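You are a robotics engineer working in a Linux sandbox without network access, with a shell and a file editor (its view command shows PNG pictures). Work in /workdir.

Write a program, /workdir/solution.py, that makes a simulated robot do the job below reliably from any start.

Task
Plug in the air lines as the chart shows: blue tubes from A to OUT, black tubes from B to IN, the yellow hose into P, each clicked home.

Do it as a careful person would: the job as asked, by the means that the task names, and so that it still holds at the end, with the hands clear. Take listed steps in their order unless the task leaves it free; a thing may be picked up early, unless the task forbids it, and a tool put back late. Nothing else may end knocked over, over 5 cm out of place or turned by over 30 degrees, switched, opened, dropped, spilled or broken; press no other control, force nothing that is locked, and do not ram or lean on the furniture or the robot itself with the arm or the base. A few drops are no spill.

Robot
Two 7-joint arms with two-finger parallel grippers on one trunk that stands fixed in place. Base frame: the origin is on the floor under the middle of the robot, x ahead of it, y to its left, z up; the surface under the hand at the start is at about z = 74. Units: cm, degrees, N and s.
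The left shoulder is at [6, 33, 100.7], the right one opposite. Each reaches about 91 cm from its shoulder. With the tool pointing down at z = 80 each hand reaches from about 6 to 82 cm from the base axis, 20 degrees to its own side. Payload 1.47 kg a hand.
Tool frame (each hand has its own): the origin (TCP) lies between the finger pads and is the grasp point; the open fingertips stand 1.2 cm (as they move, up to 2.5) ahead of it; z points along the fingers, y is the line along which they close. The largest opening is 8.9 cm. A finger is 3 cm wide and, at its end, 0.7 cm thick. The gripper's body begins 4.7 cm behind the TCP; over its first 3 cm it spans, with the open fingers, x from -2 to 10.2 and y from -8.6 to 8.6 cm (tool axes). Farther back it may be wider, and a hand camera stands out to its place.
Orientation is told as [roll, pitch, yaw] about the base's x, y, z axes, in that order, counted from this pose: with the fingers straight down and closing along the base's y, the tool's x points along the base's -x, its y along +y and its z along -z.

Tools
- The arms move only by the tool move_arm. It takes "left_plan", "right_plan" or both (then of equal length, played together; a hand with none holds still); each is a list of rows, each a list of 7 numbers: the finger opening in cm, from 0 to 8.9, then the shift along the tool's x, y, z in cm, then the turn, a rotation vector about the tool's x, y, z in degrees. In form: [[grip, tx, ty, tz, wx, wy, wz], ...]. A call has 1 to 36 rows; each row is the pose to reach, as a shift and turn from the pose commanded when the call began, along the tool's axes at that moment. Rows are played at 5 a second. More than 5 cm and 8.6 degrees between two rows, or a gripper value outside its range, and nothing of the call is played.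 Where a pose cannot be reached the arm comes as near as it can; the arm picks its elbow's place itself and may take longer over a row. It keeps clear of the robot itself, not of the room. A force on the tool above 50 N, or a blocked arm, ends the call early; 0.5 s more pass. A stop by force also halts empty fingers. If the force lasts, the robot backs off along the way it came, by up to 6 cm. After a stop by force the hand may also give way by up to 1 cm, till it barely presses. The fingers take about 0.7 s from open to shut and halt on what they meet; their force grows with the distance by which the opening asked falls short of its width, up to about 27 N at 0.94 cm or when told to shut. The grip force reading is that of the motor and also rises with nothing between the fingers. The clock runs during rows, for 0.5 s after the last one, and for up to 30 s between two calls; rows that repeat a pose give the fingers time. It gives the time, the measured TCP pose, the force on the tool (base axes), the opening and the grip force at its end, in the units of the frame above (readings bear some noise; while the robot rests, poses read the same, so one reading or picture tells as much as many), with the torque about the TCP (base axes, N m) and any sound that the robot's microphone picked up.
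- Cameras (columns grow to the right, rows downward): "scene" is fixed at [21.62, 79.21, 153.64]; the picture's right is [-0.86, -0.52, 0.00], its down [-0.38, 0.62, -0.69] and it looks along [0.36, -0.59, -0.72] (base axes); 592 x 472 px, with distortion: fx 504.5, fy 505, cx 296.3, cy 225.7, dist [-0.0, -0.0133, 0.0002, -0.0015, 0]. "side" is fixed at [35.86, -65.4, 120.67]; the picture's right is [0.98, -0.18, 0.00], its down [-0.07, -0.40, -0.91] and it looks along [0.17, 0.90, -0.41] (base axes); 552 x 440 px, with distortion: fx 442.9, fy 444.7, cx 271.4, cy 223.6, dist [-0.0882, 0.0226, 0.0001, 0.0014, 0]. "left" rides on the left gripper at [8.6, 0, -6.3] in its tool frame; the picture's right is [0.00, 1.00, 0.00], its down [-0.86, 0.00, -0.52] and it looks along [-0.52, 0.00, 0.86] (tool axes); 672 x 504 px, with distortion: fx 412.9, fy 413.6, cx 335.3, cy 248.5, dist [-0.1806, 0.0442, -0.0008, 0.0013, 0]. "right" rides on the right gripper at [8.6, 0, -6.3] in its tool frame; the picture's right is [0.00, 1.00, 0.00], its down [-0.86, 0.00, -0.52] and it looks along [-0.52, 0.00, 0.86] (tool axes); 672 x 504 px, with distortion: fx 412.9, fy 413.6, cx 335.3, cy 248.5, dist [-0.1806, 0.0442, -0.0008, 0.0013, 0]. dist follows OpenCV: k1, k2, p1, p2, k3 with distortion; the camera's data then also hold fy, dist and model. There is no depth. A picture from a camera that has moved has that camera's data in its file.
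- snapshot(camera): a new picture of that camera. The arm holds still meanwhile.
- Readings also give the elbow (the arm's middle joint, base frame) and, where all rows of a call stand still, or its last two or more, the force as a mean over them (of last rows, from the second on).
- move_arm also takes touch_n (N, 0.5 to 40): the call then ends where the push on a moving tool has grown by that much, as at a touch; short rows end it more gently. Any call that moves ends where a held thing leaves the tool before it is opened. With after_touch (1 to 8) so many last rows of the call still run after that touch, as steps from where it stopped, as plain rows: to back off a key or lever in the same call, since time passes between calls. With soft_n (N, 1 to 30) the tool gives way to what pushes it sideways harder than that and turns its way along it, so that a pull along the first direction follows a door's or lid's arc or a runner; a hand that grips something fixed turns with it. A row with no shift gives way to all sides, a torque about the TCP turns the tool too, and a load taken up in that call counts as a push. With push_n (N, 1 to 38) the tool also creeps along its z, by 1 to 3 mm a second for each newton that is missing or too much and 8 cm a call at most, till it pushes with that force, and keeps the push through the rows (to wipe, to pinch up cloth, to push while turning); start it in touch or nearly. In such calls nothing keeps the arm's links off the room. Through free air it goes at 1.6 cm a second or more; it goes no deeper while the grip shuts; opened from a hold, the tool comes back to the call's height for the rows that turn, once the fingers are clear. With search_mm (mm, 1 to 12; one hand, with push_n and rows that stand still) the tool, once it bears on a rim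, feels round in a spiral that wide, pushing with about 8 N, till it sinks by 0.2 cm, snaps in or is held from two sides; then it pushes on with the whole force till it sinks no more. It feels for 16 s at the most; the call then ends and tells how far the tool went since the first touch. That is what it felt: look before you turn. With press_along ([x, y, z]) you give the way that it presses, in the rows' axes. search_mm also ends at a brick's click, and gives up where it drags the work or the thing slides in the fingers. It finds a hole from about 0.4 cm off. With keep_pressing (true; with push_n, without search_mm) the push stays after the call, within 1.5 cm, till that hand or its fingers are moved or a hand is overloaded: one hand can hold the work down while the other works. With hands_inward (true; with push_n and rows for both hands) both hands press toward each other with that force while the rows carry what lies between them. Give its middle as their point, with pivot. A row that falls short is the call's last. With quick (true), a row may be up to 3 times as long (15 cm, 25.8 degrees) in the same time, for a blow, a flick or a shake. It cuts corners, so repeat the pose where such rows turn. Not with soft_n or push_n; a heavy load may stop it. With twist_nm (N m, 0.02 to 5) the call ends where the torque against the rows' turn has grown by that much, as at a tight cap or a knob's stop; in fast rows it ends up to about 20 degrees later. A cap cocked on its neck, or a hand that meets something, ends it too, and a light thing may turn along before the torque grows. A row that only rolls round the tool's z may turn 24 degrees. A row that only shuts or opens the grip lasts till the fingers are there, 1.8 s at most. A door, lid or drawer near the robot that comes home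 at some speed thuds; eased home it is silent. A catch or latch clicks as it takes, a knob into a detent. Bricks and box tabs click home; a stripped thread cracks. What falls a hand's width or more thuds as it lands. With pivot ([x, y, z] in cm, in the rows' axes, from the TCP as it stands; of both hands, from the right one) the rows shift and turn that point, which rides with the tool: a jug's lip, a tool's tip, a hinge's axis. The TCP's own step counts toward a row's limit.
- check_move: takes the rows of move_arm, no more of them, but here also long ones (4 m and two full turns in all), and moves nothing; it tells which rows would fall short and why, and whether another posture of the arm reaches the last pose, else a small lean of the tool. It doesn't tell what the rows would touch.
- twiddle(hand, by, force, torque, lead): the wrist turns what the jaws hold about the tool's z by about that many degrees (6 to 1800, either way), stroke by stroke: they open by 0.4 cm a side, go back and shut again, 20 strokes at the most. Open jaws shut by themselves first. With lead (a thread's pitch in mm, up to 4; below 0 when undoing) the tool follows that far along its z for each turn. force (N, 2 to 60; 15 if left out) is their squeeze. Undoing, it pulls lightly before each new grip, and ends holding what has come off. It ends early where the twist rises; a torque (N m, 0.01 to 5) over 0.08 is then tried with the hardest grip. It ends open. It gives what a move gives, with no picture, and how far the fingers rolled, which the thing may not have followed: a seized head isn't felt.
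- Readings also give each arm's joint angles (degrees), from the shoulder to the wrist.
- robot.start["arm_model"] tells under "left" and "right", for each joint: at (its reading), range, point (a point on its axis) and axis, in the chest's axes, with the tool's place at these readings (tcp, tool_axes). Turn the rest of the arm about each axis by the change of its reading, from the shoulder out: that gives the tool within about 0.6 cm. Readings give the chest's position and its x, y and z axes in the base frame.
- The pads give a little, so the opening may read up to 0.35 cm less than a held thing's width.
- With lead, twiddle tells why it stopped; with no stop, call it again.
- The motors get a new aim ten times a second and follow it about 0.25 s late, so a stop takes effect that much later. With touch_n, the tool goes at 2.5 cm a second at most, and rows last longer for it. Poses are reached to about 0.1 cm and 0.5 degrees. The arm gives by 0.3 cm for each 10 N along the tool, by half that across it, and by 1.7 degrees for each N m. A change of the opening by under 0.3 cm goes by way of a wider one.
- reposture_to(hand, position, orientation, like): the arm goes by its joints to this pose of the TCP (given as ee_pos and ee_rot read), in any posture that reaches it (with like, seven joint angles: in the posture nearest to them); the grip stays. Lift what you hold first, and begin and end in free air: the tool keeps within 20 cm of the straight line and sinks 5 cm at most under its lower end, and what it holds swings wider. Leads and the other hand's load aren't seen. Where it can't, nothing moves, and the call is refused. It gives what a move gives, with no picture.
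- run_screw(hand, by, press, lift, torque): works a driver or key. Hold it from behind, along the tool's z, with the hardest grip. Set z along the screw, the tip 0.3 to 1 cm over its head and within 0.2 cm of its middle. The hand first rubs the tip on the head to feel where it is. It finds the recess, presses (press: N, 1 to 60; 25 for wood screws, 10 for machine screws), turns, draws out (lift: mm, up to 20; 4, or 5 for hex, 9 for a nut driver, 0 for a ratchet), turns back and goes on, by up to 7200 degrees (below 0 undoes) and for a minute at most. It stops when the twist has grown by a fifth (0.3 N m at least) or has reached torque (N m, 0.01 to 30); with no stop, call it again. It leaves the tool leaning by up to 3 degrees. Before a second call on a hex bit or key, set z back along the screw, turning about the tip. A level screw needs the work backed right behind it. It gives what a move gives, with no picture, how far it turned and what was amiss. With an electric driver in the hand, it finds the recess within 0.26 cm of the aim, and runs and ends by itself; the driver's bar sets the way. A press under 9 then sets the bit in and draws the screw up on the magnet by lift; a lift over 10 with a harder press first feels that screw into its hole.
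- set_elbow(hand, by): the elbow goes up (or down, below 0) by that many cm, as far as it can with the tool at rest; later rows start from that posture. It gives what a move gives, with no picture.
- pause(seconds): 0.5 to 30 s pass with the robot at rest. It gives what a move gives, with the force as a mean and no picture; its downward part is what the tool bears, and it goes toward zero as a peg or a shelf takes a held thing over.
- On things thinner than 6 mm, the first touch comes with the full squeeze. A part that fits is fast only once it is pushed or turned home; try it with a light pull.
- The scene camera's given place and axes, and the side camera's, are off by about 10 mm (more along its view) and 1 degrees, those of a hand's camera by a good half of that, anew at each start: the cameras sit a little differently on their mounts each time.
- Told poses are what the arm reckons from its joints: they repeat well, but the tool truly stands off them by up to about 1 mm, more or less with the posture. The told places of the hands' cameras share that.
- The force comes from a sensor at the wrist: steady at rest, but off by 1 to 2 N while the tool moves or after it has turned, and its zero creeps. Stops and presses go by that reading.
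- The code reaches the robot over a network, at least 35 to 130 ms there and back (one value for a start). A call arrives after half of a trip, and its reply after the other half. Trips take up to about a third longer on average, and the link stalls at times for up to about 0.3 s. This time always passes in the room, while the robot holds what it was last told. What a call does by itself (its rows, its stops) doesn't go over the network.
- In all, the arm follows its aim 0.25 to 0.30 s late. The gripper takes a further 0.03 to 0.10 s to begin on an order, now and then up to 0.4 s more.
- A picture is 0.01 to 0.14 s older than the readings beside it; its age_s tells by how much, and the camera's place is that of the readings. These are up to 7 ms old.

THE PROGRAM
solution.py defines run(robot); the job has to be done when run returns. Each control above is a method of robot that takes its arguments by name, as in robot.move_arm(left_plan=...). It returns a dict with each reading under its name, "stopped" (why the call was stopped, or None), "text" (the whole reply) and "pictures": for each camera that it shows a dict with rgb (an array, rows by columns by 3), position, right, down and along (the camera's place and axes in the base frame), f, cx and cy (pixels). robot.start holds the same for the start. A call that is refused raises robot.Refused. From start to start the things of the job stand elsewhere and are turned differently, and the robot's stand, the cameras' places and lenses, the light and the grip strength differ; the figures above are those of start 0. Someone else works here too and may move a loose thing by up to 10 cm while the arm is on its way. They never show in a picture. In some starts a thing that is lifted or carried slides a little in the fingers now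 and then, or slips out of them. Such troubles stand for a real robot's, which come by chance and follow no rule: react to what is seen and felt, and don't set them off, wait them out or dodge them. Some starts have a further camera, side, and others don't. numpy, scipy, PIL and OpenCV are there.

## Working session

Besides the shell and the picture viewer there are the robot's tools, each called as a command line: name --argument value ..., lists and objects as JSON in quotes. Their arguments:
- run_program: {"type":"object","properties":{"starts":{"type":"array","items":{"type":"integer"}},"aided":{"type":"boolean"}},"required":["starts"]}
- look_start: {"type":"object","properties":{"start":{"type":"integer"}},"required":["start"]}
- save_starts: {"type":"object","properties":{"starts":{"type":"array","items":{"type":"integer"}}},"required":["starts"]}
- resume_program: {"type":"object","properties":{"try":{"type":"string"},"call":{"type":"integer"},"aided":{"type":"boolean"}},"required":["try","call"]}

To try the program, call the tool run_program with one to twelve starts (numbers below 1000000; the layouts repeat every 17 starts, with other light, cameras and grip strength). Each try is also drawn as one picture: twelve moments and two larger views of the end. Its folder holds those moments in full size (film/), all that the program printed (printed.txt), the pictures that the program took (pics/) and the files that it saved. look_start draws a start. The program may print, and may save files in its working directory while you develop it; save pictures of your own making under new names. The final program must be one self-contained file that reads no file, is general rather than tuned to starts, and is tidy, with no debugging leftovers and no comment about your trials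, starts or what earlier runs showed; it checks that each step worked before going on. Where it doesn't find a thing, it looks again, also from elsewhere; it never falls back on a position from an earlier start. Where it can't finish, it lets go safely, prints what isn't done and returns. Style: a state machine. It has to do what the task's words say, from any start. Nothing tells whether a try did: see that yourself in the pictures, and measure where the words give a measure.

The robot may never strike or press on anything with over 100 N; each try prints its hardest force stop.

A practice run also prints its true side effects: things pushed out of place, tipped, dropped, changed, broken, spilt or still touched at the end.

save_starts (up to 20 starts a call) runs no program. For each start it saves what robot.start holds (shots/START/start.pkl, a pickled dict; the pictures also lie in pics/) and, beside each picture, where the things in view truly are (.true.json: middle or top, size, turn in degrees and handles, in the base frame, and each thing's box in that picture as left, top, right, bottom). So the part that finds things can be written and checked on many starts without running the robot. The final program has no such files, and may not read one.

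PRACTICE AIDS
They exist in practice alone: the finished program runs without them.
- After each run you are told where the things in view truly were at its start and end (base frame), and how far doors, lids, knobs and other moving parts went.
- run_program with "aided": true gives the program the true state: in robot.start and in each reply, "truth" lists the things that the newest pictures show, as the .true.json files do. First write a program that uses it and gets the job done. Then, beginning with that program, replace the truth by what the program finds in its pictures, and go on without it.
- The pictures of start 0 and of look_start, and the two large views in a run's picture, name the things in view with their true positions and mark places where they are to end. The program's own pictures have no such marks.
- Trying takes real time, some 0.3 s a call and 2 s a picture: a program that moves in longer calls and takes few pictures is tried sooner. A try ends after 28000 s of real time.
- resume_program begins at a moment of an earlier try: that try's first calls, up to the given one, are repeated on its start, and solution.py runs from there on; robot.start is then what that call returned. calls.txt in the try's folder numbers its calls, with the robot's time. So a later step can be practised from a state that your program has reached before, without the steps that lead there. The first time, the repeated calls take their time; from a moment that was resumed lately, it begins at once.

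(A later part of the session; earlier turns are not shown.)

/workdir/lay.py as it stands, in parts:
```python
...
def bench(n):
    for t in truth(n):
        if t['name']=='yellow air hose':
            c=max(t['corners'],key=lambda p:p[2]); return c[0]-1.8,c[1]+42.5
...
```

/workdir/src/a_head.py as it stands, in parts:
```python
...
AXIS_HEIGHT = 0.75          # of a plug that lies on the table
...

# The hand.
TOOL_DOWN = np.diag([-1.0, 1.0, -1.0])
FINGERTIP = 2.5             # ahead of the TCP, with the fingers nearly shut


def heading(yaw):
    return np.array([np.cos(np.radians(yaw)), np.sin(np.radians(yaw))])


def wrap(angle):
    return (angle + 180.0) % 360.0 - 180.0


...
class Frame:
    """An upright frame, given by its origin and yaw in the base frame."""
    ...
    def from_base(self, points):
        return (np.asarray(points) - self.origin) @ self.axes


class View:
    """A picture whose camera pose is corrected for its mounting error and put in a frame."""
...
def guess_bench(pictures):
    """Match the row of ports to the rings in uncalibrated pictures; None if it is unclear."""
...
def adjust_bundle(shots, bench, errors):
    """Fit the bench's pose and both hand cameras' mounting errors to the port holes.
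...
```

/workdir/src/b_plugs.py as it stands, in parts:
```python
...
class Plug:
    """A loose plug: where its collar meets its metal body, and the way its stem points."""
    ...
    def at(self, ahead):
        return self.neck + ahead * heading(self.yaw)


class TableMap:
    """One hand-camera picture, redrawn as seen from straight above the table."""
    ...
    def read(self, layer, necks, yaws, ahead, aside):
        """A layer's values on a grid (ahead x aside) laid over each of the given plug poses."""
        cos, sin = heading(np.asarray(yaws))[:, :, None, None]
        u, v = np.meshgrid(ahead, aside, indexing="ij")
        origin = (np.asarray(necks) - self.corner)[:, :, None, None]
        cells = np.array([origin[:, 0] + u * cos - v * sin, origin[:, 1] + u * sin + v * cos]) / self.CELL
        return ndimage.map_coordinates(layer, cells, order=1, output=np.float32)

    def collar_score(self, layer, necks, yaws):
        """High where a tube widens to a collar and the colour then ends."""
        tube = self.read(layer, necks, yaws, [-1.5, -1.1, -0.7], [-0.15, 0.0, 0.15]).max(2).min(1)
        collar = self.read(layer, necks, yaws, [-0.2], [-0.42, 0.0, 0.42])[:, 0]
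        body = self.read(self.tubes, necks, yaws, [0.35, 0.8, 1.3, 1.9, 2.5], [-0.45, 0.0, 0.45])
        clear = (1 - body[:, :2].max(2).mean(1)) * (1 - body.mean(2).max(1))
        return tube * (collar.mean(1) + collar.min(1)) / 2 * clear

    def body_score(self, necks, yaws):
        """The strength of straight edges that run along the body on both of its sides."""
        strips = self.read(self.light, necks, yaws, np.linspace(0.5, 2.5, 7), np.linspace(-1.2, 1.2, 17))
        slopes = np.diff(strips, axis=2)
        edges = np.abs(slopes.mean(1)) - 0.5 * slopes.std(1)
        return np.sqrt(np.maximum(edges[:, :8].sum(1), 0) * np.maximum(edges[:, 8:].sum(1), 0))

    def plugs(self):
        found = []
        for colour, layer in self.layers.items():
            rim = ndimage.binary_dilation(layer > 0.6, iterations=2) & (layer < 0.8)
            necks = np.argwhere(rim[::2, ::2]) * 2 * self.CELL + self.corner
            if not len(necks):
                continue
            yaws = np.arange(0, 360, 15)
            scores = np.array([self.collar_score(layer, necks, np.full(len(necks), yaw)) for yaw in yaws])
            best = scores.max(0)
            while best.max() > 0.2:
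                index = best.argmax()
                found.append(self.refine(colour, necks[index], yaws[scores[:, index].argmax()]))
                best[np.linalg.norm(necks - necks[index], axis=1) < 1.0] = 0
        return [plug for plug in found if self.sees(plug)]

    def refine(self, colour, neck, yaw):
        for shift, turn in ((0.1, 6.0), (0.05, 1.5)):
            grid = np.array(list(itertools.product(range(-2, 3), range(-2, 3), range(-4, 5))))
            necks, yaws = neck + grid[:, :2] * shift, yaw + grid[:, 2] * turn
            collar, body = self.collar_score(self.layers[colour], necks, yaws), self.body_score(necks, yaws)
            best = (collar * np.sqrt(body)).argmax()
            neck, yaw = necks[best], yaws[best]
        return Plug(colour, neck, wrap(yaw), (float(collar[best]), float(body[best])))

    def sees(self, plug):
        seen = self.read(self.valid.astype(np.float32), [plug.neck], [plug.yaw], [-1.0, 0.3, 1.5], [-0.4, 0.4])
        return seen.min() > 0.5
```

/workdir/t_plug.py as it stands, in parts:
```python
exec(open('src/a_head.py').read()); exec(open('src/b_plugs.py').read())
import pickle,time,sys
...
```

View /workdir/view/a.png

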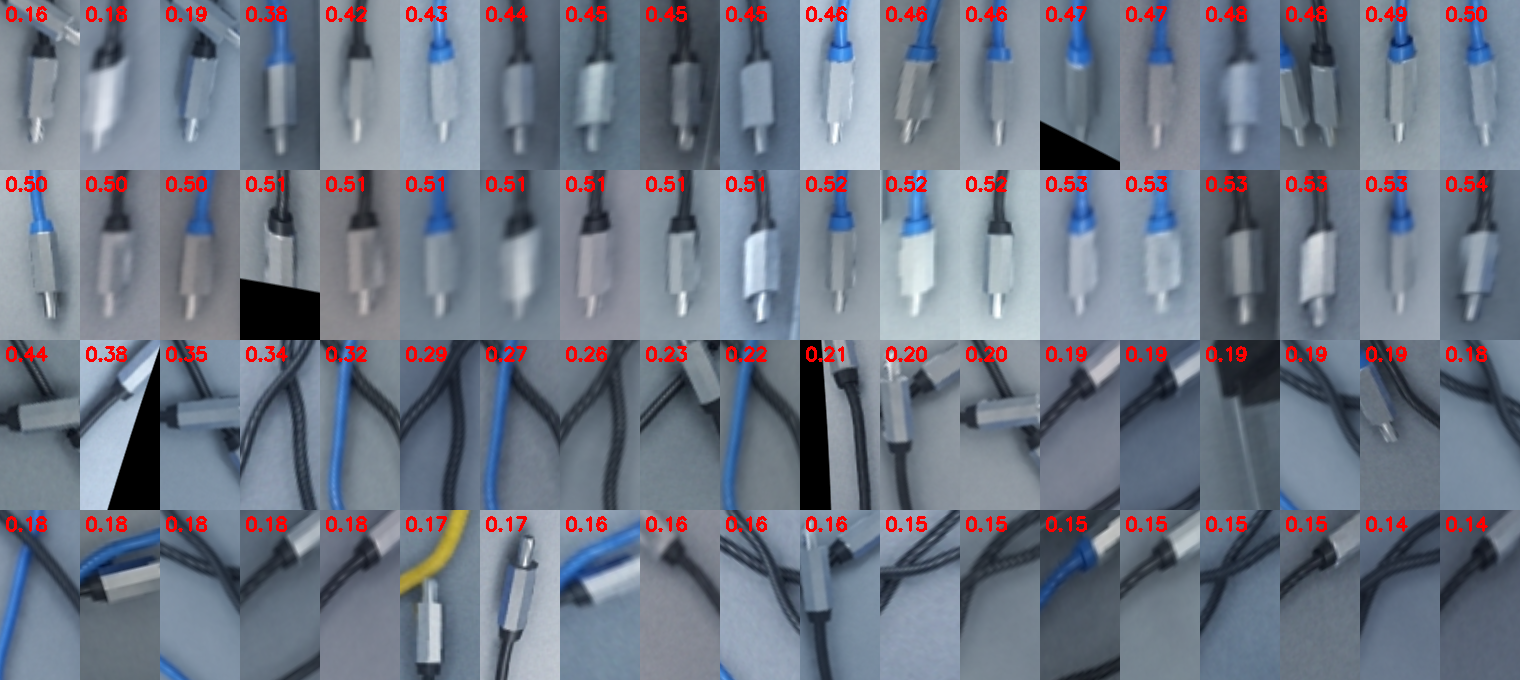

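```bash
cd /workdir; python3 - <<'EOF'
s=open('src/b_plugs.py').read()
a=s.index('        strips = self.read(self.light'); b=s.index('    def plugs(')
s=s[:a]+'''        strips = self.read(self.light, necks, yaws, np.linspace(0.5, 2.5, 7), np.linspace(-1.2, 1.2, 17))
        slopes = np.diff(strips, axis=2)
        edges = np.maximum(np.abs(slopes.mean(1)) - 0.5 * slopes.std(1), 0)
        sides = np.sqrt(edges[:, :8].sum(1) * edges[:, 8:].sum(1))
        stem = self.read(self.light, necks, yaws, [3.4, 3.7, 4.0], [-0.65, -0.2, 0.0, 0.2, 0.65])
        ridge = (stem[..., 1:4].max(2) - stem[..., ::4].max(2)).mean(1)
        return np.sqrt(sides / (sides + 0.4)) * (0.4 + 0.8 * np.maximum(ridge, 0) / (np.abs(ridge) + 0.08))

'''+s[b:]
s=s.replace('''"""The strength of straight edges that run along the body on both of its sides."""''','''"""High where straight edges run along both sides of the body and a bright stem follows."""''')
s=s.replace('''            collar, body = self.collar_score(self.layers[colour], necks, yaws), self.body_score(necks, yaws)
            best = (collar * np.sqrt(body)).argmax()
            neck, yaw = necks[best], yaws[best]
        return Plug(colour, neck, wrap(yaw), (float(collar[best]), float(body[best])))
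''','''            scores = self.collar_score(self.layers[colour], necks, yaws) * self.body_score(necks, yaws)
            neck, yaw = necks[scores.argmax()], yaws[scores.argmax()]
        return Plug(colour, neck, wrap(yaw), float(scores.max()))
''')
s=s.replace("[-1.0, 0.3, 1.5], [-0.4, 0.4])","[-1.0, 0.3, 1.5, 2.5], [-0.4, 0.4])")
open('src/b_plugs.py','w').write(s)
EOF
python3 t_feat.py
```

```text
miss 1 left ('black', array([-10.9945722 ,  -5.39261218]), -102.0)
miss 2 left ('blue', array([-30.26235478,  19.164535  ]), 97.0)
miss 16 left ('black', array([-1.20504721, -8.07400774]), -81.0)
miss 21 left ('black', array([-18.03048286,  23.59199148]), 68.0)
386 1215 dy 1.93 [ 3.   6.  13.5]
[0.29 0.54 0.61 0.69 0.76]
[0.26, 0.19, 0.17, 0.15, 0.14, 0.13, 0.12, 0.12, 0.12, 0.11, 0.11, 0.11, 0.11, 0.1]
```

View /workdir/view/a.png

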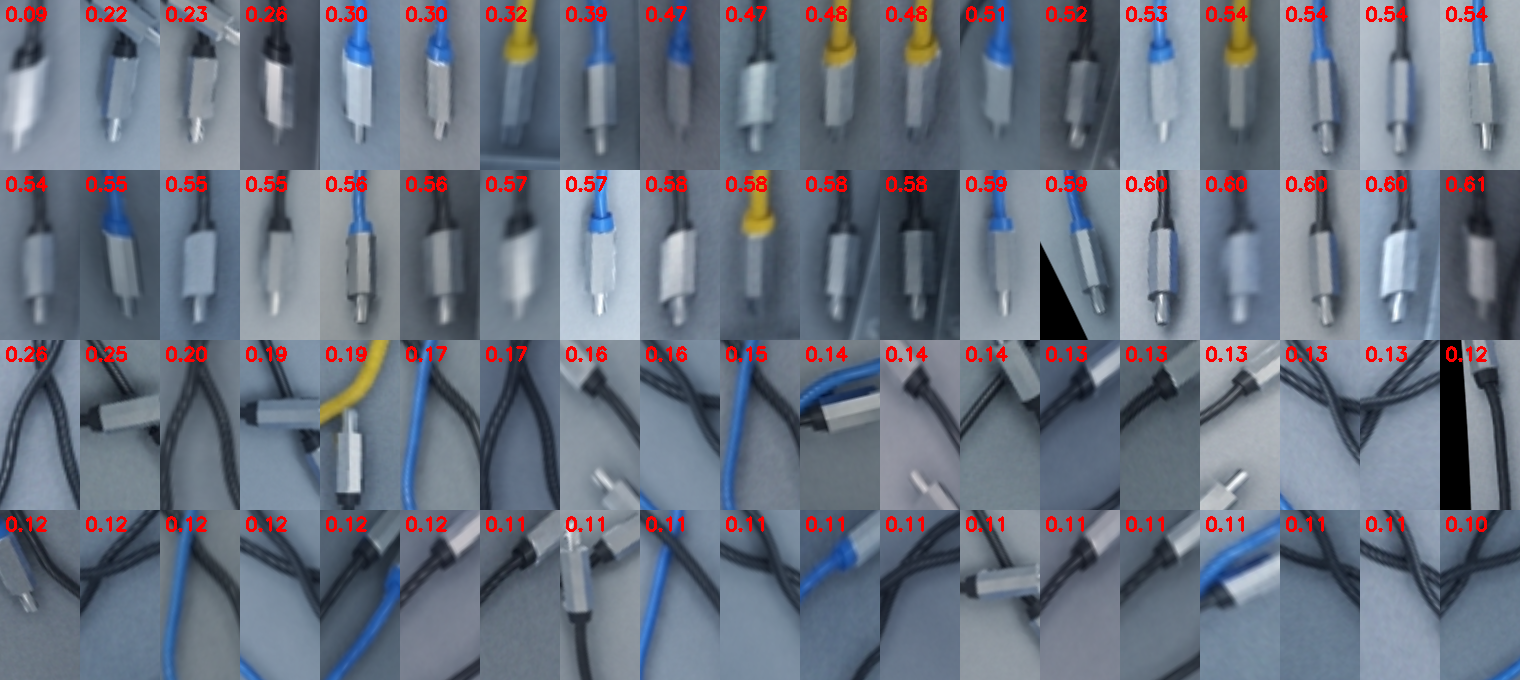

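```bash
cd /workdir; python3 - <<'EOF'
s=open('src/b_plugs.py').read()
s=s.replace('''        return Plug(colour, neck, wrap(yaw), float(scores.max()))
''','''        slant = (neck - self.view.centre[:2]) @ heading(yaw) / self.view.centre[2]
        return Plug(colour, neck - 0.65 * slant * heading(yaw), wrap(yaw), float(scores.max()))
''')
s=s.replace("return [plug for plug in found if self.sees(plug)]","return [plug for plug in found if plug.score > 0.2 and self.sees(plug)]")
open('src/b_plugs.py','w').write(s)
EOF
cat > src/c_hand.py <<'EOF'
# ---------------------------------------------------------------------------------------------
# Moving a hand

class Setback(Exception):
    """A step did not work; the job looks afresh and goes on."""


def pose_at(place, height, yaw, tilt=0.0, roll=0.0):
    """A hand's pose: its grip point, its yaw, and how far its fingers lean ahead and to the left."""
    return np.array([place[0], place[1], height, yaw, tilt, roll], float)


def tool_axes(pose):
    return Rotation.from_euler("ZXY", [pose[3], pose[5], -pose[4]], degrees=True).as_matrix() @ TOOL_DOWN


def tool_centre(pose):
    return pose[:3] - GRIP_POINT * tool_axes(pose)[:, 2]


def raised(pose, height):
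    return np.r_[pose[:2], max(pose[2], height), pose[3:]]


class Hand:
    """One arm with its gripper and camera, commanded in the bench frame."""

    def __init__(self, robot, side):
        self.robot, self.side = robot, side
        self.sign = 1 if side == "left" else -1
        self.reply = robot.start
        self.frame = Frame()
        self.camera_error = np.zeros(6)
        self.opening = WIDE_OPEN
        self.carrying = False
        self.yaw = 0.0

    def reading(self, name):
        return self.reply[f"{self.side}_{name}"]

    @property
    def pose(self):
        axes = self.frame.axes.T @ Rotation.from_euler("xyz", self.reading("ee_rot"), degrees=True).as_matrix()
        yaw, roll, pitch = Rotation.from_matrix(axes).as_euler("ZXY", degrees=True)
        grip = self.frame.from_base(self.reading("ee_pos")) - GRIP_POINT * axes[:, 2]
        return np.r_[grip, self.yaw + wrap(yaw - self.yaw), -pitch, roll]

    @property
    def force(self):
        return np.array(self.reply.get(f"{self.side}_mean force", self.reading("force"))) @ self.frame.axes

    @property
    def shoulder(self):
        return self.frame.from_base(SHOULDER * [1, self.sign, 1])

    def bearing(self, place):
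        x, y = place[:2] - self.shoulder[:2]
        return np.degrees(np.arctan2(y, x))

    def unwrapped(self, place, yaw):
        """The yaw as the wrist reaches it; it turns only one way from the arm's own direction."""
        middle = self.bearing(place) + self.sign * 140.0
        return middle + wrap(yaw - middle)

    def reaches(self, pose, margin=1.5):
        along_tool = tool_axes(pose)[:, 2]
        span = tool_centre(pose) - WRIST_LENGTH * along_tool - self.shoulder
        along = span @ along_tool
        across = np.linalg.norm(span - along * along_tool) - WRIST_OFFSET
        turn = self.sign * (pose[3] - self.bearing(pose))
        return np.hypot(along, across) < ARM_LENGTH - margin and -30.0 < turn < 290.0

    def leaning(self, place, height, yaw):
        """That pose, leaning outwards by as little as brings it within reach."""
        outwards = heading(self.bearing(np.asarray(place)) - yaw)
        for lean in range(0, 41, 5):
            pose = pose_at(place, height, yaw, *(lean * outwards))
            if self.reaches(pose, margin=4.0):
                break
        return pose

    def play(self, rows, **options):
        """Play rows; returns why they were stopped, if they were."""
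        plan = [[float(value) for value in (self.opening, *row)] for row in rows]
        self.reply = self.robot.move_arm(**{f"{self.side}_plan": plan}, **options)
        if self.carrying and self.reading("gripper_width") < 0.25:
            self.carrying = False
            raise Setback(f"the {self.side} hand lost its hold")
        return self.reply["stopped"]

    def move(self, *targets, step=4.0, gently=False):
        """Go through the poses.  Gentle moves are shaped so that a hanging tube does not swing."""
        poses, last = [], self.pose
        for target in targets:
            change = target - last
            count = int(np.ceil(max(np.linalg.norm(change[:3]) / step, np.linalg.norm(change[3:]) / 7.0, 1)))
            poses += [last + change * (i + 1) / count for i in range(count)]
            last = target
        while poses:
            start = self.pose
            count = min(len(poses), 30)
            while np.abs(poses[count - 1][3:] - start[3:]).sum() > 170:
                count -= 1
            part, poses = np.array(poses[:count]), poses[count:]
            if gently:
                padded = np.vstack([[start] * (SWING_ROWS - 1), part, [part[-1]] * (SWING_ROWS - 1)])
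                part = np.array([padded[i:i + SWING_ROWS].mean(0) for i in range(count + SWING_ROWS - 1)])
            axes, centre = tool_axes(start), tool_centre(start)
            stopped = self.play([[*(tool_centre(pose) - centre) @ axes,
                                  *Rotation.from_matrix(axes.T @ tool_axes(pose)).as_rotvec(degrees=True)]
                                 for pose in part])
            self.yaw = part[-1][3]
            miss = self.pose - part[-1]
            if stopped or np.linalg.norm(miss[:3]) > 1.5 or np.linalg.norm(miss[3:]) > 6.0:
                raise Setback(f"the {self.side} arm did not get there ({stopped or 'out of reach'})")

    def shift(self, vector, step=1.0, hold=0, **options):
        """Shift the tool by a vector in the bench's axes; returns why it stopped, if it did."""
        count = max(int(np.ceil(np.linalg.norm(vector) / step)), 1)
        local = np.asarray(vector, float) @ tool_axes(self.pose)
        return self.play([[*(local * min((i + 1) / count, 1)), 0, 0, 0] for i in range(count + hold)], **options)

    def grip(self, opening):
        self.opening, self.carrying = opening, False
        self.shift([0, 0, 0], hold=2)

    def travel(self, target):
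        """Go to a pose with empty fingers, passing above everything on the bench."""
        self.move(raised(self.pose, TRAVEL_HEIGHT), raised(target, TRAVEL_HEIGHT), target)

    def park(self):
        place = self.frame.from_base(PARKING * [1, self.sign, 1])
        if np.linalg.norm(self.pose[:3] - place) > 3.0:
            self.travel(pose_at(place, place[2], self.sign * 70.0 - self.frame.yaw))

    def picture(self):
        self.reply = self.robot.snapshot(camera=self.side)
        return self.reply["pictures"][self.side]

    def map_table(self, middle, half_size):
        view = View(self.picture(), self.camera_error, self.frame)
        axes, half_gap = tool_axes(self.pose), self.reading("gripper_width") / 2
        eye = (view.centre - tool_centre(self.pose)) @ axes

        def visible(points):
            rays = points - view.centre
            seen = np.linalg.norm(rays[..., :2], axis=-1) < -1.25 * rays[..., 2]
            rays = rays @ axes
            for face in (1.7, 0.0, -1.7):
                hit = eye + rays * ((face - eye[0]) / np.minimum(rays[..., :1], -1e-6))
                aside, behind = np.abs(hit[..., 1]) - half_gap, FINGERTIP + 0.3 - hit[..., 2]
                seen &= (behind < 0) | (aside < -0.4) | (aside > 1.4 + 0.6 * behind)
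            return seen

        return TableMap(view, visible, middle, np.array(half_size, float))


EOF
python3 - <<'EOF'
s=open('/workdir/src/a_head.py').read()
s=s.replace('''# The hand.
TOOL_DOWN = np.diag([-1.0, 1.0, -1.0])
FINGERTIP = 2.5             # ahead of the TCP, with the fingers nearly shut
''','''# The robot.
SHOULDER = np.array([6.0, 33.0, 100.7])     # the left one, in the base frame
PARKING = np.array([30.0, 62.0, 103.0])     # for the left hand, in the base frame
ARM_LENGTH, WRIST_OFFSET, WRIST_LENGTH = 64.9, 7.6, 24.7
TOOL_DOWN = np.diag([-1.0, 1.0, -1.0])
CAMERA_MOUNT = np.array([8.6, 0.0, -6.3])
WIDE_OPEN = 8.9
FINGERTIP = 2.5             # ahead of the TCP, with the fingers nearly shut
GRIP_POINT = FINGERTIP - AXIS_HEIGHT        # where the axis of a plug taken off the table lies
TRAVEL_HEIGHT = 19.0
SWING_ROWS = 6              # the period of a hanging tube, in rows
''')
open('/workdir/src/a_head.py','w').write(s)
EOF
cat > src/dev.py <<'EOF'
# ---- development wrapper: logs every call
import pickle as _pk, time as _tm
class _Log:
    def __init__(s,robot):
        s.r=robot; s.start=robot.start; s.Refused=robot.Refused; s.n=0; s.f=open('log.pkl','wb'); s.t=_tm.time(); s.meta={}
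    def __getattr__(s,name):
        def call(**kw):
            rep=getattr(s.r,name)(**kw); s.n+=1
            if name=='snapshot':
                _pk.dump((s.n,kw['camera'],rep,dict(s.meta)),s.f); s.f.flush()
                T=[(t['name'][:3],t['centre'],int((t['yaw']+270)%360-180),t['tilt']) for t in rep.get('truth',[]) if 'plug' in t['name']]
                s.say(f"  #{s.n} snap {kw['camera']}",T)
            else:
                for h in ('left','right'):
                    if h+'_plan' in kw or kw.get('hand')==h:
                        if name=='check_move': s.say(f'  #{s.n} check',h,rep['text'][:300]); continue
                        s.say(f"  #{s.n} t={rep['time_s']} real={_tm.time()-s.t:.0f} {h[0]} n={len(kw.get(h+'_plan',[]))}",rep[h+'_ee_pos'],rep[h+'_ee_rot'],'F',rep.get(h+'_mean force',rep[h+'_force']),'w',rep[h+'_gripper_width'],rep[h+'_finger_force'],'q',[round(a) for a in rep[h+'_joint angles']],(rep['stopped'] or '')[:150],{k:rep[k] for k in rep if k not in s.start and 'mean' not in k and k!='truth'} or '')
            return rep
        return call
    def say(s,*a):
        with open('dev.txt','a') as f: print(*a,file=f)
EOF
cat > x1.py <<'EOF'
def aim(hand,target,distance,yaw,tilt,roll):
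    axes=tool_axes(pose_at((0,0),0,yaw,tilt,roll))
    eye=np.asarray(target)-distance*axes@[-0.43,0,0.90]
    g=eye+axes@([0,0,GRIP_POINT]-CAMERA_MOUNT)
    return pose_at(g,g[2],yaw,tilt,roll)
def boot(robot,X0=None,Y0=None,calib=True):
    L,R=Hand(robot,'left'),Hand(robot,'right')
    b=guess_bench([robot.start['pictures'][s] for s in ('left','right')]) or Frame((X0,Y0,74))
    L.frame=R.frame=b; shots=[]
    for h,o in ((R,L),(L,R)):
        o.park()
        for y,d,yaw,tilt,roll in ((12,28,0,0,0),(9,27,-8,32,0),(14,27,35,20,0),(3,24,10,15,18)):
            y=y if h is L else -y-6
            p=aim(h,(0,y,5.8),d,h.sign*yaw,tilt,h.sign*roll); robot.say(p.round(1),h.reaches(p))
            h.move(raised(h.pose,15),p); shots.append((h.side,h.picture()))
    e={'left':np.zeros(6),'right':np.zeros(6)}
    for _ in range(2): b,e,g=adjust_bundle(shots,b,e)
    print(b.origin.round(2),round(b.yaw,2),[np.r_[v[:3],np.degrees(v[3:])].round(2) for v in e.values()],g)
    for h in (L,R): h.frame=b; h.camera_error=e[h.side]
    robot.meta=dict(origin=b.origin,yaw=b.yaw,errors=e)
    return L,R
def survey(L):
    out=[]
    for cam,yaw in (((-34,-22),0),((-34,5),0),((-17,15),90),((-17,33),90)):
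        L.travel(L.leaning(np.array(cam)+8.6*heading(yaw),35 if yaw==0 else 31,yaw))
        m=L.map_table((-16,cam[1]+(15 if yaw else 0)),(21,32)); ps=m.plugs(); out+=ps
        L.robot.say([(p.colour,(p.at(1.95)+L.frame.origin[:2]).round(1).tolist(),round(p.yaw),round(p.score,2)) for p in ps])
    return out
EOF
cat > x2.py <<'EOF'
def run(robot):
    robot=_Log(robot); L,R=boot(robot,60,25); survey(L)
    L.opening=2.6
    L.travel(pose_at((-15,0),16,90)); R.travel(pose_at((-20,-32),20,0,0,0)); 
    L.move(pose_at((-15,-5),16,90)); R.move(pose_at((-17,-25),19,60,45,0)); R.picture()
    L.move(pose_at((-15,-5),16,60)); R.picture(); L.grip(0); R.picture(); L.grip(3.5); R.picture(); L.grip(2.6); L.move(pose_at((-15,-5),16,150)); R.picture()
    R.move(pose_at((-25,-30),22,0)); R.park()
    L.travel(pose_at((-6,33),8,0)); L.move(pose_at((-6,-9.8),8,0)); L.travel(pose_at((-6,33),8,0)); L.park()
EOF
cat > mk.sh <<'EOF'
#!/bin/bash
cat src/a_head.py src/b_plugs.py src/c_hand.py src/dev.py "$@" > solution.py; python3 -m py_compile solution.py
EOF
chmod +x mk.sh; ./mk.sh x1.py x2.py
```

```text
(no output)
```

run_program --starts '[10]' --aided true

```text
start 10: the program crashed; ended at 5 s after 3 calls; force stops 0; side effects: none; picture: runs/008_start10/film.png
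truly, at the start (base frame, cm): blue air tube middle [41.5, 24.3, 74.4]; blue air plug middle [42.5, 2.2, 74.7], turned 177.0 degrees; blue air plug middle [39.5, 46.5, 74.7], turned 2.0 degrees; black air tube middle [42.1, 31.9, 74.6]; black air plug middle [36.6, 10.6, 74.7], turned 157.0 degrees; black air plug middle [42.0, 54.0, 74.7], turned 8.0 degrees; blue air tube middle [52.5, 26.1, 74.4]; blue air plug middle [48.9, 4.1, 74.7], turned 171.0 degrees; blue air plug middle [55.0, 48.4, 74.7], turned -4.0 degrees; black air tube middle [56.8, 43.2, 74.4]; black air plug middle [58.7, 20.9, 74.7], turned -175.0 degrees; black air plug middle [54.7, 65.4, 74.7], turned 5.0 degrees; yellow air hose middle [44.6, -12.9, 74.8]; yellow air plug middle [52.0, -3.5, 74.8], turned -89.0 degrees
truly, at the end (base frame, cm): blue air tube middle [41.5, 24.3, 74.4]; blue air plug middle [42.5, 2.2, 74.7], turned 177.0 degrees; blue air plug middle [39.5, 46.5, 74.7], turned 2.0 degrees; black air tube middle [42.1, 31.9, 74.6]; black air plug middle [36.6, 10.6, 74.7], turned 157.0 degrees; black air plug middle [42.0, 54.0, 74.7], turned 8.0 degrees; blue air tube middle [52.5, 26.1, 74.4]; blue air plug middle [48.9, 4.1, 74.7], turned 171.0 degrees; blue air plug middle [55.0, 48.4, 74.7], turned -4.0 degrees; black air tube middle [56.8, 43.2, 74.4]; black air plug middle [58.7, 20.9, 74.7], turned -175.0 degrees; black air plug middle [54.7, 65.4, 74.7], turned 5.0 degrees; yellow air hose middle [44.6, -12.9, 74.8]; yellow air plug middle [52.0, -3.5, 74.8], turned -89.0 degrees; air line chart middle [82.3, 18.6, 91.6], turned -92.0 degrees
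Traceback (most recent call last):
  File "solution.py", line 522, in run
    robot=_Log(robot); L,R=boot(robot,60,25); survey(L)
                           ~~~~^^^^^^^^^^^^^
  File "solution.py", line 507, in boot
    h.move(raised(h.pose,15),p); shots.append((h.side,h.picture()))
                  ^^^^^^
  File "solution.py", line 357, in pose
    axes = self.frame.axes.T @ Rotation.from_euler("xyz", self.reading("ee_rot"), degrees=True).as_matrix()
                                                          ~~~~~~~~~~~~^^^^^^^^^^
  File "solution.py", line 353, in reading
    return self.reply[f"{self.side}_{name}"]
           ~~~~~~~~~~^^^^^^^^^^^^^^^^^^^^^^^
KeyError: 'right_ee_rot'
```

```bash
cd /workdir; cat runs/008_start10/dev.txt | cut -c1-300; python3 -c "
import pickle
n,c,rep,m=pickle.load(open('runs/008_start10/log.pkl','rb')); print(rep.keys(),rep['text'])"
python3 - <<'EOF'
s=open('/workdir/src/c_hand.py').read()
s=s.replace('''        self.reply = self.robot.snapshot(camera=self.side)
        return self.reply["pictures"][self.side]
''','''        return self.robot.snapshot(camera=self.side)["pictures"][self.side]
''')
open('/workdir/src/c_hand.py','w').write(s)
s=open('/workdir/src/dev.py').read()
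s=s.replace("s.meta={}","s.meta={}; s.last=robot.start").replace("_pk.dump((s.n,kw['camera'],rep,dict(s.meta)),s.f)","_pk.dump((s.n,kw['camera'],{**s.last,**rep},dict(s.meta)),s.f)").replace("                        s.say(f\"  #{s.n} t=","                        s.last={k:rep[k] for k in rep if k!='truth'}\n                        s.say(f\"  #{s.n} t=")
open('/workdir/src/dev.py','w').write(s)
EOF
./mk.sh x1.py x2.py
```

```text
  #1 t=3.2 real=2 l n=12 [30.02, 61.94, 104.73] [0.0, 0.2, 69.9] F [-0.2, -1.3, 1.8] w 8.88 0.2 q [-115, -35, 49, 122, 26, 83, 175]  {"left joints allow a turn about the tool's z of": [360.0, -40.0]}
[ -3.4 -18.   23.    0.    0.    0. ] True
  #2 t=5.2 real=4 r n=6 [56.71, 6.71, 98.65] [0.0, 0.1, 0.0] F [0.7, -0.4, -0.7] w 8.88 0.1 q [37, 37, 1, 62, -1, 81, -142]  {"right joints allow a turn about the tool's z of": [330.0, -40.0]}
  #3 snap right [('blu', [42.5, 2.2, 74.7], -93, 90), ('blu', [39.5, 46.5, 74.7], 92, 90), ('bla', [36.6, 10.6, 74.7], -113, 89), ('bla', [42.0, 54.0, 74.7], 98, 90), ('blu', [48.9, 4.1, 74.7], -99, 90), ('blu', [55.0, 48.4, 74.7], 86, 90), ('bla', [58.7, 20.9, 74.7], -85, 90), ('bla', [54.7, 65.4, 
[-11.1 -16.6  18.    8.   32.    0. ] True
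dict_keys(['stopped', 'text', 'taken', 'truth', 'pictures']) taken
```

run_program --starts '[10]' --aided true

```text
start 10: the program crashed; ended at 11 s after 8 calls; force stops 0; side effects: none; picture: runs/009_start10/film.png
truly, at the start (base frame, cm): blue air tube middle [41.5, 24.3, 74.4]; blue air plug middle [42.5, 2.2, 74.7], turned 177.0 degrees; blue air plug middle [39.5, 46.5, 74.7], turned 2.0 degrees; black air tube middle [42.1, 31.9, 74.6]; black air plug middle [36.6, 10.6, 74.7], turned 157.0 degrees; black air plug middle [42.0, 54.0, 74.7], turned 8.0 degrees; blue air tube middle [52.5, 26.1, 74.4]; blue air plug middle [48.9, 4.1, 74.7], turned 171.0 degrees; blue air plug middle [55.0, 48.4, 74.7], turned -4.0 degrees; black air tube middle [56.8, 43.2, 74.4]; black air plug middle [58.7, 20.9, 74.7], turned -175.0 degrees; black air plug middle [54.7, 65.4, 74.7], turned 5.0 degrees; yellow air hose middle [44.6, -12.9, 74.8]; yellow air plug middle [52.0, -3.5, 74.8], turned -89.0 degrees
truly, at the end (base frame, cm): blue air tube middle [41.5, 24.3, 74.4]; blue air plug middle [42.5, 2.2, 74.7], turned 177.0 degrees; blue air plug middle [39.5, 46.5, 74.7], turned 2.0 degrees; black air tube middle [42.1, 31.9, 74.6]; black air plug middle [36.6, 10.6, 74.7], turned 157.0 degrees; black air plug middle [42.0, 54.0, 74.7], turned 8.0 degrees; blue air tube middle [52.5, 26.1, 74.4]; blue air plug middle [48.9, 4.1, 74.7], turned 171.0 degrees; blue air plug middle [55.0, 48.4, 74.7], turned -4.0 degrees; black air tube middle [56.8, 43.2, 74.4]; black air plug middle [58.7, 20.9, 74.7], turned -175.0 degrees; black air plug middle [54.7, 65.4, 74.7], turned 5.0 degrees; yellow air hose middle [44.6, -12.9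, 74.8]; yellow air plug middle [52.0, -3.5, 74.8], turned -89.0 degrees; air line chart middle [82.3, 18.6, 91.6], turned -92.0 degrees
Traceback (most recent call last):
  File "solution.py", line 522, in run
    robot=_Log(robot); L,R=boot(robot,60,25); survey(L)
                           ~~~~^^^^^^^^^^^^^
  File "solution.py", line 507, in boot
    h.move(raised(h.pose,15),p); shots.append((h.side,h.picture()))
    ~~~~~~^^^^^^^^^^^^^^^^^^^^^
  File "solution.py", line 429, in move
    raise Setback(f"the {self.side} arm did not get there ({stopped or 'out of reach'})")
<run_path>.Setback: the right arm did not get there (out of reach)
```

```bash
cd /workdir; cat runs/009_start10/dev.txt | cut -c1-500 | grep -v snap; python3 - <<'EOF'
import pickle
for n in list(range(34)):
    d=pickle.load(open(f'shots/{n}/start.pkl','rb'))
    print(n,[round(a) for a in d['left_joint angles']],[round(a) for a in d['right_joint angles']],d['left_ee_pos'][:2],d['right_ee_pos'][:2])
print(d['arm_model']['right'])
EOF
```

```text
  #1 t=3.2 real=2 l n=12 [30.01, 61.98, 104.71] [0.0, 0.3, 69.9] F [-0.1, -1.3, 1.8] w 8.88 0.2 q [-115, -35, 49, 122, 26, 83, 175]  {"left joints allow a turn about the tool's z of": [360.0, -40.0]}
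[ -3.4 -18.   23.    0.    0.    0. ] True
  #2 t=5.2 real=4 r n=6 [56.7, 6.7, 98.61] [0.0, 0.1, 0.0] F [0.7, -0.4, -0.7] w 8.88 0.0 q [37, 37, 1, 62, -1, 81, -142]  {"right joints allow a turn about the tool's z of": [330.0, -40.0]}
[-11.1 -16.6  18.    8.   32.    0. ] True
  #4 t=7.1 real=7 r n=6 [48.26, 8.11, 93.63] [0.1, -32.3, 7.6] F [1.6, -1.1, -0.6] w 8.88 0.1 q [53, 11, -5, 117, -39, 32, -109]  {"right joints allow a turn about the tool's z of": [350.0, -70.0]}
[ -6.9 -15.2  20.  -35.   20.    0. ] True
  #6 t=9.5 real=10 r n=8 [52.77, 9.91, 95.62] [-0.3, -19.9, -34.6] F [-1.4, -0.7, -0.1] w 8.88 0.0 q [55, 32, -8, 78, -17, 69, -91]  {"right joints allow a turn about the tool's z of": [300.0, -90.0]}
[ -4.4  -4.3  17.8 -10.   15.  -18. ] False
  #8 t=11.1 real=12 r n=6 [54.22, 16.01, 94.53] [-10.3, -16.9, -17.8] F [-0.9, -1.1, 0.3] w 8.88 0.1 q [54, 64, -5, 24, -15, 96, -111]  {'right hand out of reach, approached as far as the arm can': 'row 4 (row 4: the arm is stretched; short by 0.6 cm and 2.0 degrees)', "right joints allow a turn about the tool's z of": [290.0, -60.0]}
0 [85, -48, -41, 112, -31, 105, -134] [40, -12, -2, 108, 0, 85, -141] [37.52, 27.17] [38.44, -7.43]
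1 [-68, -17, 40, 118, 11, 75, 148] [34, 12, 9, 85, -2, 83, -137] [44.25, 49.07] [46.16, 2.81]
2 [70, -39, -38, 120, -23, 92, -143] [45, -15, -7, 108, -2, 86, -142] [38.56, 25.51] [38.1, -9.06]
3 [-46, -23, 17, 120, 7, 82, 149] [26, 8, 14, 81, -2, 91, -141] [39.46, 48.09] [46.27, -1.75]
4 [68, -27, -55, 118, -22, 78, -160] [38, -7, 4, 110, 0, 78, -139] [47.0, 32.12] [38.98, -3.66]
5 [82, -48, -44, 123, -32, 95, -134] [83, -18, -49, 113, -14, 79, -142] [38.49, 25.68] [44.0, -14.42]
6 [83, -40, -47, 122, -28, 87, -135] [40, -13, -2, 114, 0, 79, -141] [40.46, 22.42] [38.41, -7.58]
7 [80, -53, -42, 124, -32, 98, -134] [47, -17, -10, 112, -3, 85, -142] [36.96, 27.83] [37.7, -10.6]
8 [-47, -17, 21, 117, 6, 79, 152] [28, 9, 13, 91, -2, 80, -139] [42.9, 47.61] [46.31, 0.23]
9 [-45, -21, 14, 120, 5, 80, 147] [42, 1, 4, 90, 0, 89, -134] [39.07, 50.79] [39.13, 1.5]
10 [-42, -20, 10, 112, 3, 88, 148] [47, 6, 4, 95, 0, 80, -130] [38.5, 51.2] [38.72, 5.9]
11 [83, -45, -45, 121, -30, 94, -134] [55, -19, -17, 110, -5, 88, -140] [39.26, 24.49] [37.45, -11.75]
12 [-63, -24, 38, 117, 15, 82, 151] [38, -8, 3, 106, 0, 83, -140] [43.32, 43.43] [38.9, -4.54]
13 [68, -36, -27, 117, -16, 95, -136] [56, -22, -18, 118, -7, 83, -140] [34.13, 19.19] [37.05, -12.61]
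14 [84, -49, -42, 118, -31, 101, -134] [56, -18, -17, 105, -5, 92, -140] [37.74, 26.76] [37.53, -11.34]
15 [-55, -31, 33, 117, 17, 90, 154] [36, -11, 3, 107, 0, 84, -141] [40.46, 38.1] [38.69, -6.22]
16 [66, -44, -38, 128, -25, 90, -143] [42, -14, -4, 103, -1, 90, -142] [37.24, 27.5] [38.13, -9.03]
17 [68, -46, -52, 125, -35, 88, -153] [45, -13, -6, 109, -1, 84, -141] [42.03, 36.6] [38.32, -8.05]
18 [-51, -22, 15, 112, 6, 89, 143] [43, 1, 4, 93, 0, 86, -133] [37.15, 52.24] [39.14, 2.11]
19 [68, -40, -35, 114, -22, 100, -144] [7, 5, 23, 100, -2, 76, -149] [37.07, 27.7] [49.81, -8.51]
20 [-41, -15, 20, 118, 5, 76, 157] [41, 16, 5, 84, -1, 80, -135] [44.5, 46.12] [45.86, 6.07]
21 [73, -43, -40, 123, -26, 92, -140] [37, -6, 5, 110, 1, 76, -138] [38.39, 25.91] [39.05, -2.88]
22 [77, -40, -40, 113, -25, 100, -140] [6, 8, 24, 97, -3, 76, -149] [38.38, 25.95] [51.3, -8.45]
23 [68, -30, -38, 116, -18, 89, -145] [24, 1, 4, 97, 0, 82, -151] [40.47, 22.49] [48.39, -9.95]
24 [83, -39, -48, 122, -28, 87, -136] [56, -19, -18, 118, -6, 80, -140] [40.6, 22.26] [37.64, -10.94]
25 [-55, -32, 33, 122, 17, 86, 153] [41, 0, 4, 92, 0, 88, -134] [40.18, 38.63] [39.15, 0.77]
26 [-58, -46, 30, 124, 21, 97, 147] [32, 10, 9, 88, -2, 82, -138] [34.5, 36.22] [46.26, 1.27]
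27 [-94, -16, 21, 110, 6, 85, 106] [28, 6, 10, 96, -1, 78, -141] [20.48, 70.39] [46.18, -1.69]
28 [62, -27, -23, 116, -10, 89, -139] [56, -20, -17, 117, -6, 82, -140] [36.14, 14.96] [37.46, -11.36]
29 [-37, -28, 19, 118, 9, 89, 160] [38, -12, 1, 112, 0, 80, -142] [39.24, 39.25] [38.52, -7.12]
30 [61, -27, -23, 120, -10, 86, -139] [85, -25, -51, 118, -20, 79, -139] [36.12, 15.08] [43.11, -16.82]
31 [82, -48, -45, 124, -31, 94, -134] [40, -13, -2, 105, 0, 88, -142] [38.67, 25.45] [38.31, -8.0]
32 [-67, -27, 46, 118, 19, 81, 153] [44, -14, -6, 112, -1, 82, -141] [44.59, 39.57] [38.29, -8.15]
33 [52, -31, -28, 120, -14, 88, -152] [37, -11, 2, 114, 0, 77, -141] [39.01, 24.76] [38.65, -6.42]
{'at': [37.41, -11.32, 1.58, 114.11, 0.33, 77.16, -141.06], 'range': [[-175.0, 175.0], [-116.0, 118.0], [-175.0, 175.0], [-3.0, 181.0], [-175.0, 175.0], [-95.0, 178.0], [-175.0, 175.0]], 'point': [[6.0, -33.0, 0.0], [6.0, -33.0, 0.0], [1.43, -36.49, 28.73], [5.43, -33.25, 29.76], [32.74, -11.17, 29.73], [32.74, -11.17, 29.73], [38.66, -6.39, 20.04]], 'axis': [[0.0, 0.0, 1.0], [-0.6076, 0.7943, 0.0], [-0.1558, -0.1192, 0.9806], [-0.6288, 0.7776, -0.0054], [0.759, 0.6122, -0.2215], [-0.6278, 0.7784, 0.0001], [0.0005, 0.0006, -1.0]], 'slides': [False, False, False, False, False, False, False], 'tcp': [38.67, -6.38, 5.06], 'tool_axes': [[-1.0, 0.0009, -0.0005], [0.0009, 1.0, 0.0006], [0.0005, 0.0006, -1.0]]}
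```

```bash
cd /workdir; python3 - <<'EOF'
s=open('/workdir/src/c_hand.py').read()
s=s.replace('''        self.yaw = 0.0

    def reading''','''
    def reading''')
s=s.replace('''        return np.r_[grip, self.yaw + wrap(yaw - self.yaw), -pitch, roll]
''','''        roughly = self.bearing(grip) + self.sign * (self.reading("joint angles")[6] + 180.0)
        return np.r_[grip, roughly + wrap(yaw - roughly), -pitch, roll]
''')
s=s.replace("            self.yaw = part[-1][3]\n","")
s=s.replace("self.sign * 140.0","self.sign * 150.0")
a=s.index("    def reaches("); b=s.index("    def play(")
s=s[:a]+'''    def reaches(self, pose, margin=1.5):
        """Whether the arm is long enough, and the elbow can swing out as far as the wrist needs."""
        axes = tool_axes(pose)
        span = (tool_centre(pose) - WRIST_LENGTH * axes[:, 2] - self.shoulder) @ axes
        across = np.hypot(span[0], span[1])
        if np.hypot(span[2], across - WRIST_OFFSET) > UPPER_ARM + FOREARM - margin:
            return False
        turn = self.sign * (pose[3] - self.bearing(pose))
        turn += wrap(-self.sign * np.degrees(np.arctan2(span[1], -span[0])) - turn)
        far, length = np.linalg.norm(span), FOREARM + WRIST_OFFSET
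        swing = np.degrees(np.arccos(np.clip((length ** 2 + far ** 2 - UPPER_ARM ** 2) / (2 * length * far), -1, 1)))
        return 13.0 - swing < turn < 335.0

    def leaning(self, place, height, yaw, tilts=range(-40, 41, 5)):
        """That pose, leaning by as little as brings it within easy reach."""
        leans = sorted(itertools.product(tilts, range(-40, 41, 5)), key=lambda lean: np.hypot(*lean))
        poses = [pose_at(place, height, yaw, *lean) for lean in leans if np.hypot(*lean) <= 40]
        return next((pose for pose in poses if self.reaches(pose, margin=3.5)), poses[0])

'''+s[b:]
open('/workdir/src/c_hand.py','w').write(s)
s=open('/workdir/src/a_head.py').read()
s=s.replace("ARM_LENGTH, WRIST_OFFSET, WRIST_LENGTH = 64.9, 7.6, 24.7","UPPER_ARM, FOREARM, WRIST_OFFSET, WRIST_LENGTH = 29.8, 35.1, 7.6, 24.7")
open('/workdir/src/a_head.py','w').write(s)
s=open('/workdir/x1.py').read()
s=s.replace("(3,24,10,15,18)","(3,24,10,15,-18)")
open('/workdir/x1.py','w').write(s)
s=open('/workdir/x2.py').read()
s=s.replace("L.travel(pose_at((-6,33),8,0)); L.move(pose_at((-6,-9.8),8,0)); L.travel(pose_at((-6,33),8,0)); L.park()","p=L.leaning((-4,33),8,0,[0]); robot.say(p); L.travel(p); L.move(pose_at((-6,-9.8),8,0)); L.travel(pose_at((-10,-20),8,270)); L.travel(p); L.park()")
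open('/workdir/x2.py','w').write(s)
s=open('/workdir/src/dev.py').read()
s=s.replace("'mean' not in k and","'mean' not in k and 'allow' not in k and")
open('/workdir/src/dev.py','w').write(s)
EOF
./mk.sh x1.py x2.py
```

```text
(no output)
```

run_program --starts '[10]' --aided true

```text
start 10: the program ran to its end; ended at 114 s after 51 calls; force stops 0; side effects: none; picture: runs/010_start10/film.png
truly, at the start (base frame, cm): blue air tube middle [41.5, 24.3, 74.4]; blue air plug middle [42.5, 2.2, 74.7], turned 177.0 degrees; blue air plug middle [39.5, 46.5, 74.7], turned 2.0 degrees; black air tube middle [42.1, 31.9, 74.6]; black air plug middle [36.6, 10.6, 74.7], turned 157.0 degrees; black air plug middle [42.0, 54.0, 74.7], turned 8.0 degrees; blue air tube middle [52.5, 26.1, 74.4]; blue air plug middle [48.9, 4.1, 74.7], turned 171.0 degrees; blue air plug middle [55.0, 48.4, 74.7], turned -4.0 degrees; black air tube middle [56.8, 43.2, 74.4]; black air plug middle [58.7, 20.9, 74.7], turned -175.0 degrees; black air plug middle [54.7, 65.4, 74.7], turned 5.0 degrees; yellow air hose middle [44.6, -12.9, 74.8]; yellow air plug middle [52.0, -3.5, 74.8], turned -89.0 degrees
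truly, at the end (base frame, cm): blue air tube middle [41.5, 24.3, 74.4]; blue air plug middle [42.5, 2.2, 74.7], turned 177.0 degrees; blue air plug middle [39.5, 46.5, 74.7], turned 2.0 degrees; black air tube middle [42.1, 31.9, 74.6]; black air plug middle [36.6, 10.6, 74.7], turned 157.0 degrees; black air plug middle [42.0, 54.0, 74.7], turned 8.0 degrees; blue air tube middle [52.5, 26.1, 74.4]; blue air plug middle [48.9, 4.1, 74.7], turned 171.0 degrees; blue air plug middle [55.0, 48.4, 74.7], turned -4.0 degrees; black air tube middle [56.8, 43.2, 74.4]; black air plug middle [58.7, 20.9, 74.7], turned -175.0 degrees; black air plug middle [54.7, 65.4, 74.7], turned 5.0 degrees; yellow air hose middle [44.6, -12.9, 74.8]; yellow air plug middle [52.0, -3.5, 74.8], turned -89.0 degrees; white bottle middle [56.7, -75.5, 85.0], turned -61.0 degrees; white bottle middle [56.5, -80.7, 85.0], turned -90.0 degrees
[59.95 25.   74.06] -0.14 [array([-0.15,  0.08, -1.13,  0.03, -0.05, -0.15]), array([ 0.67,  0.11,  1.4 , -0.03, -0.19,  0.14])] {'left': np.int64(3), 'right': np.int64(3)}
```

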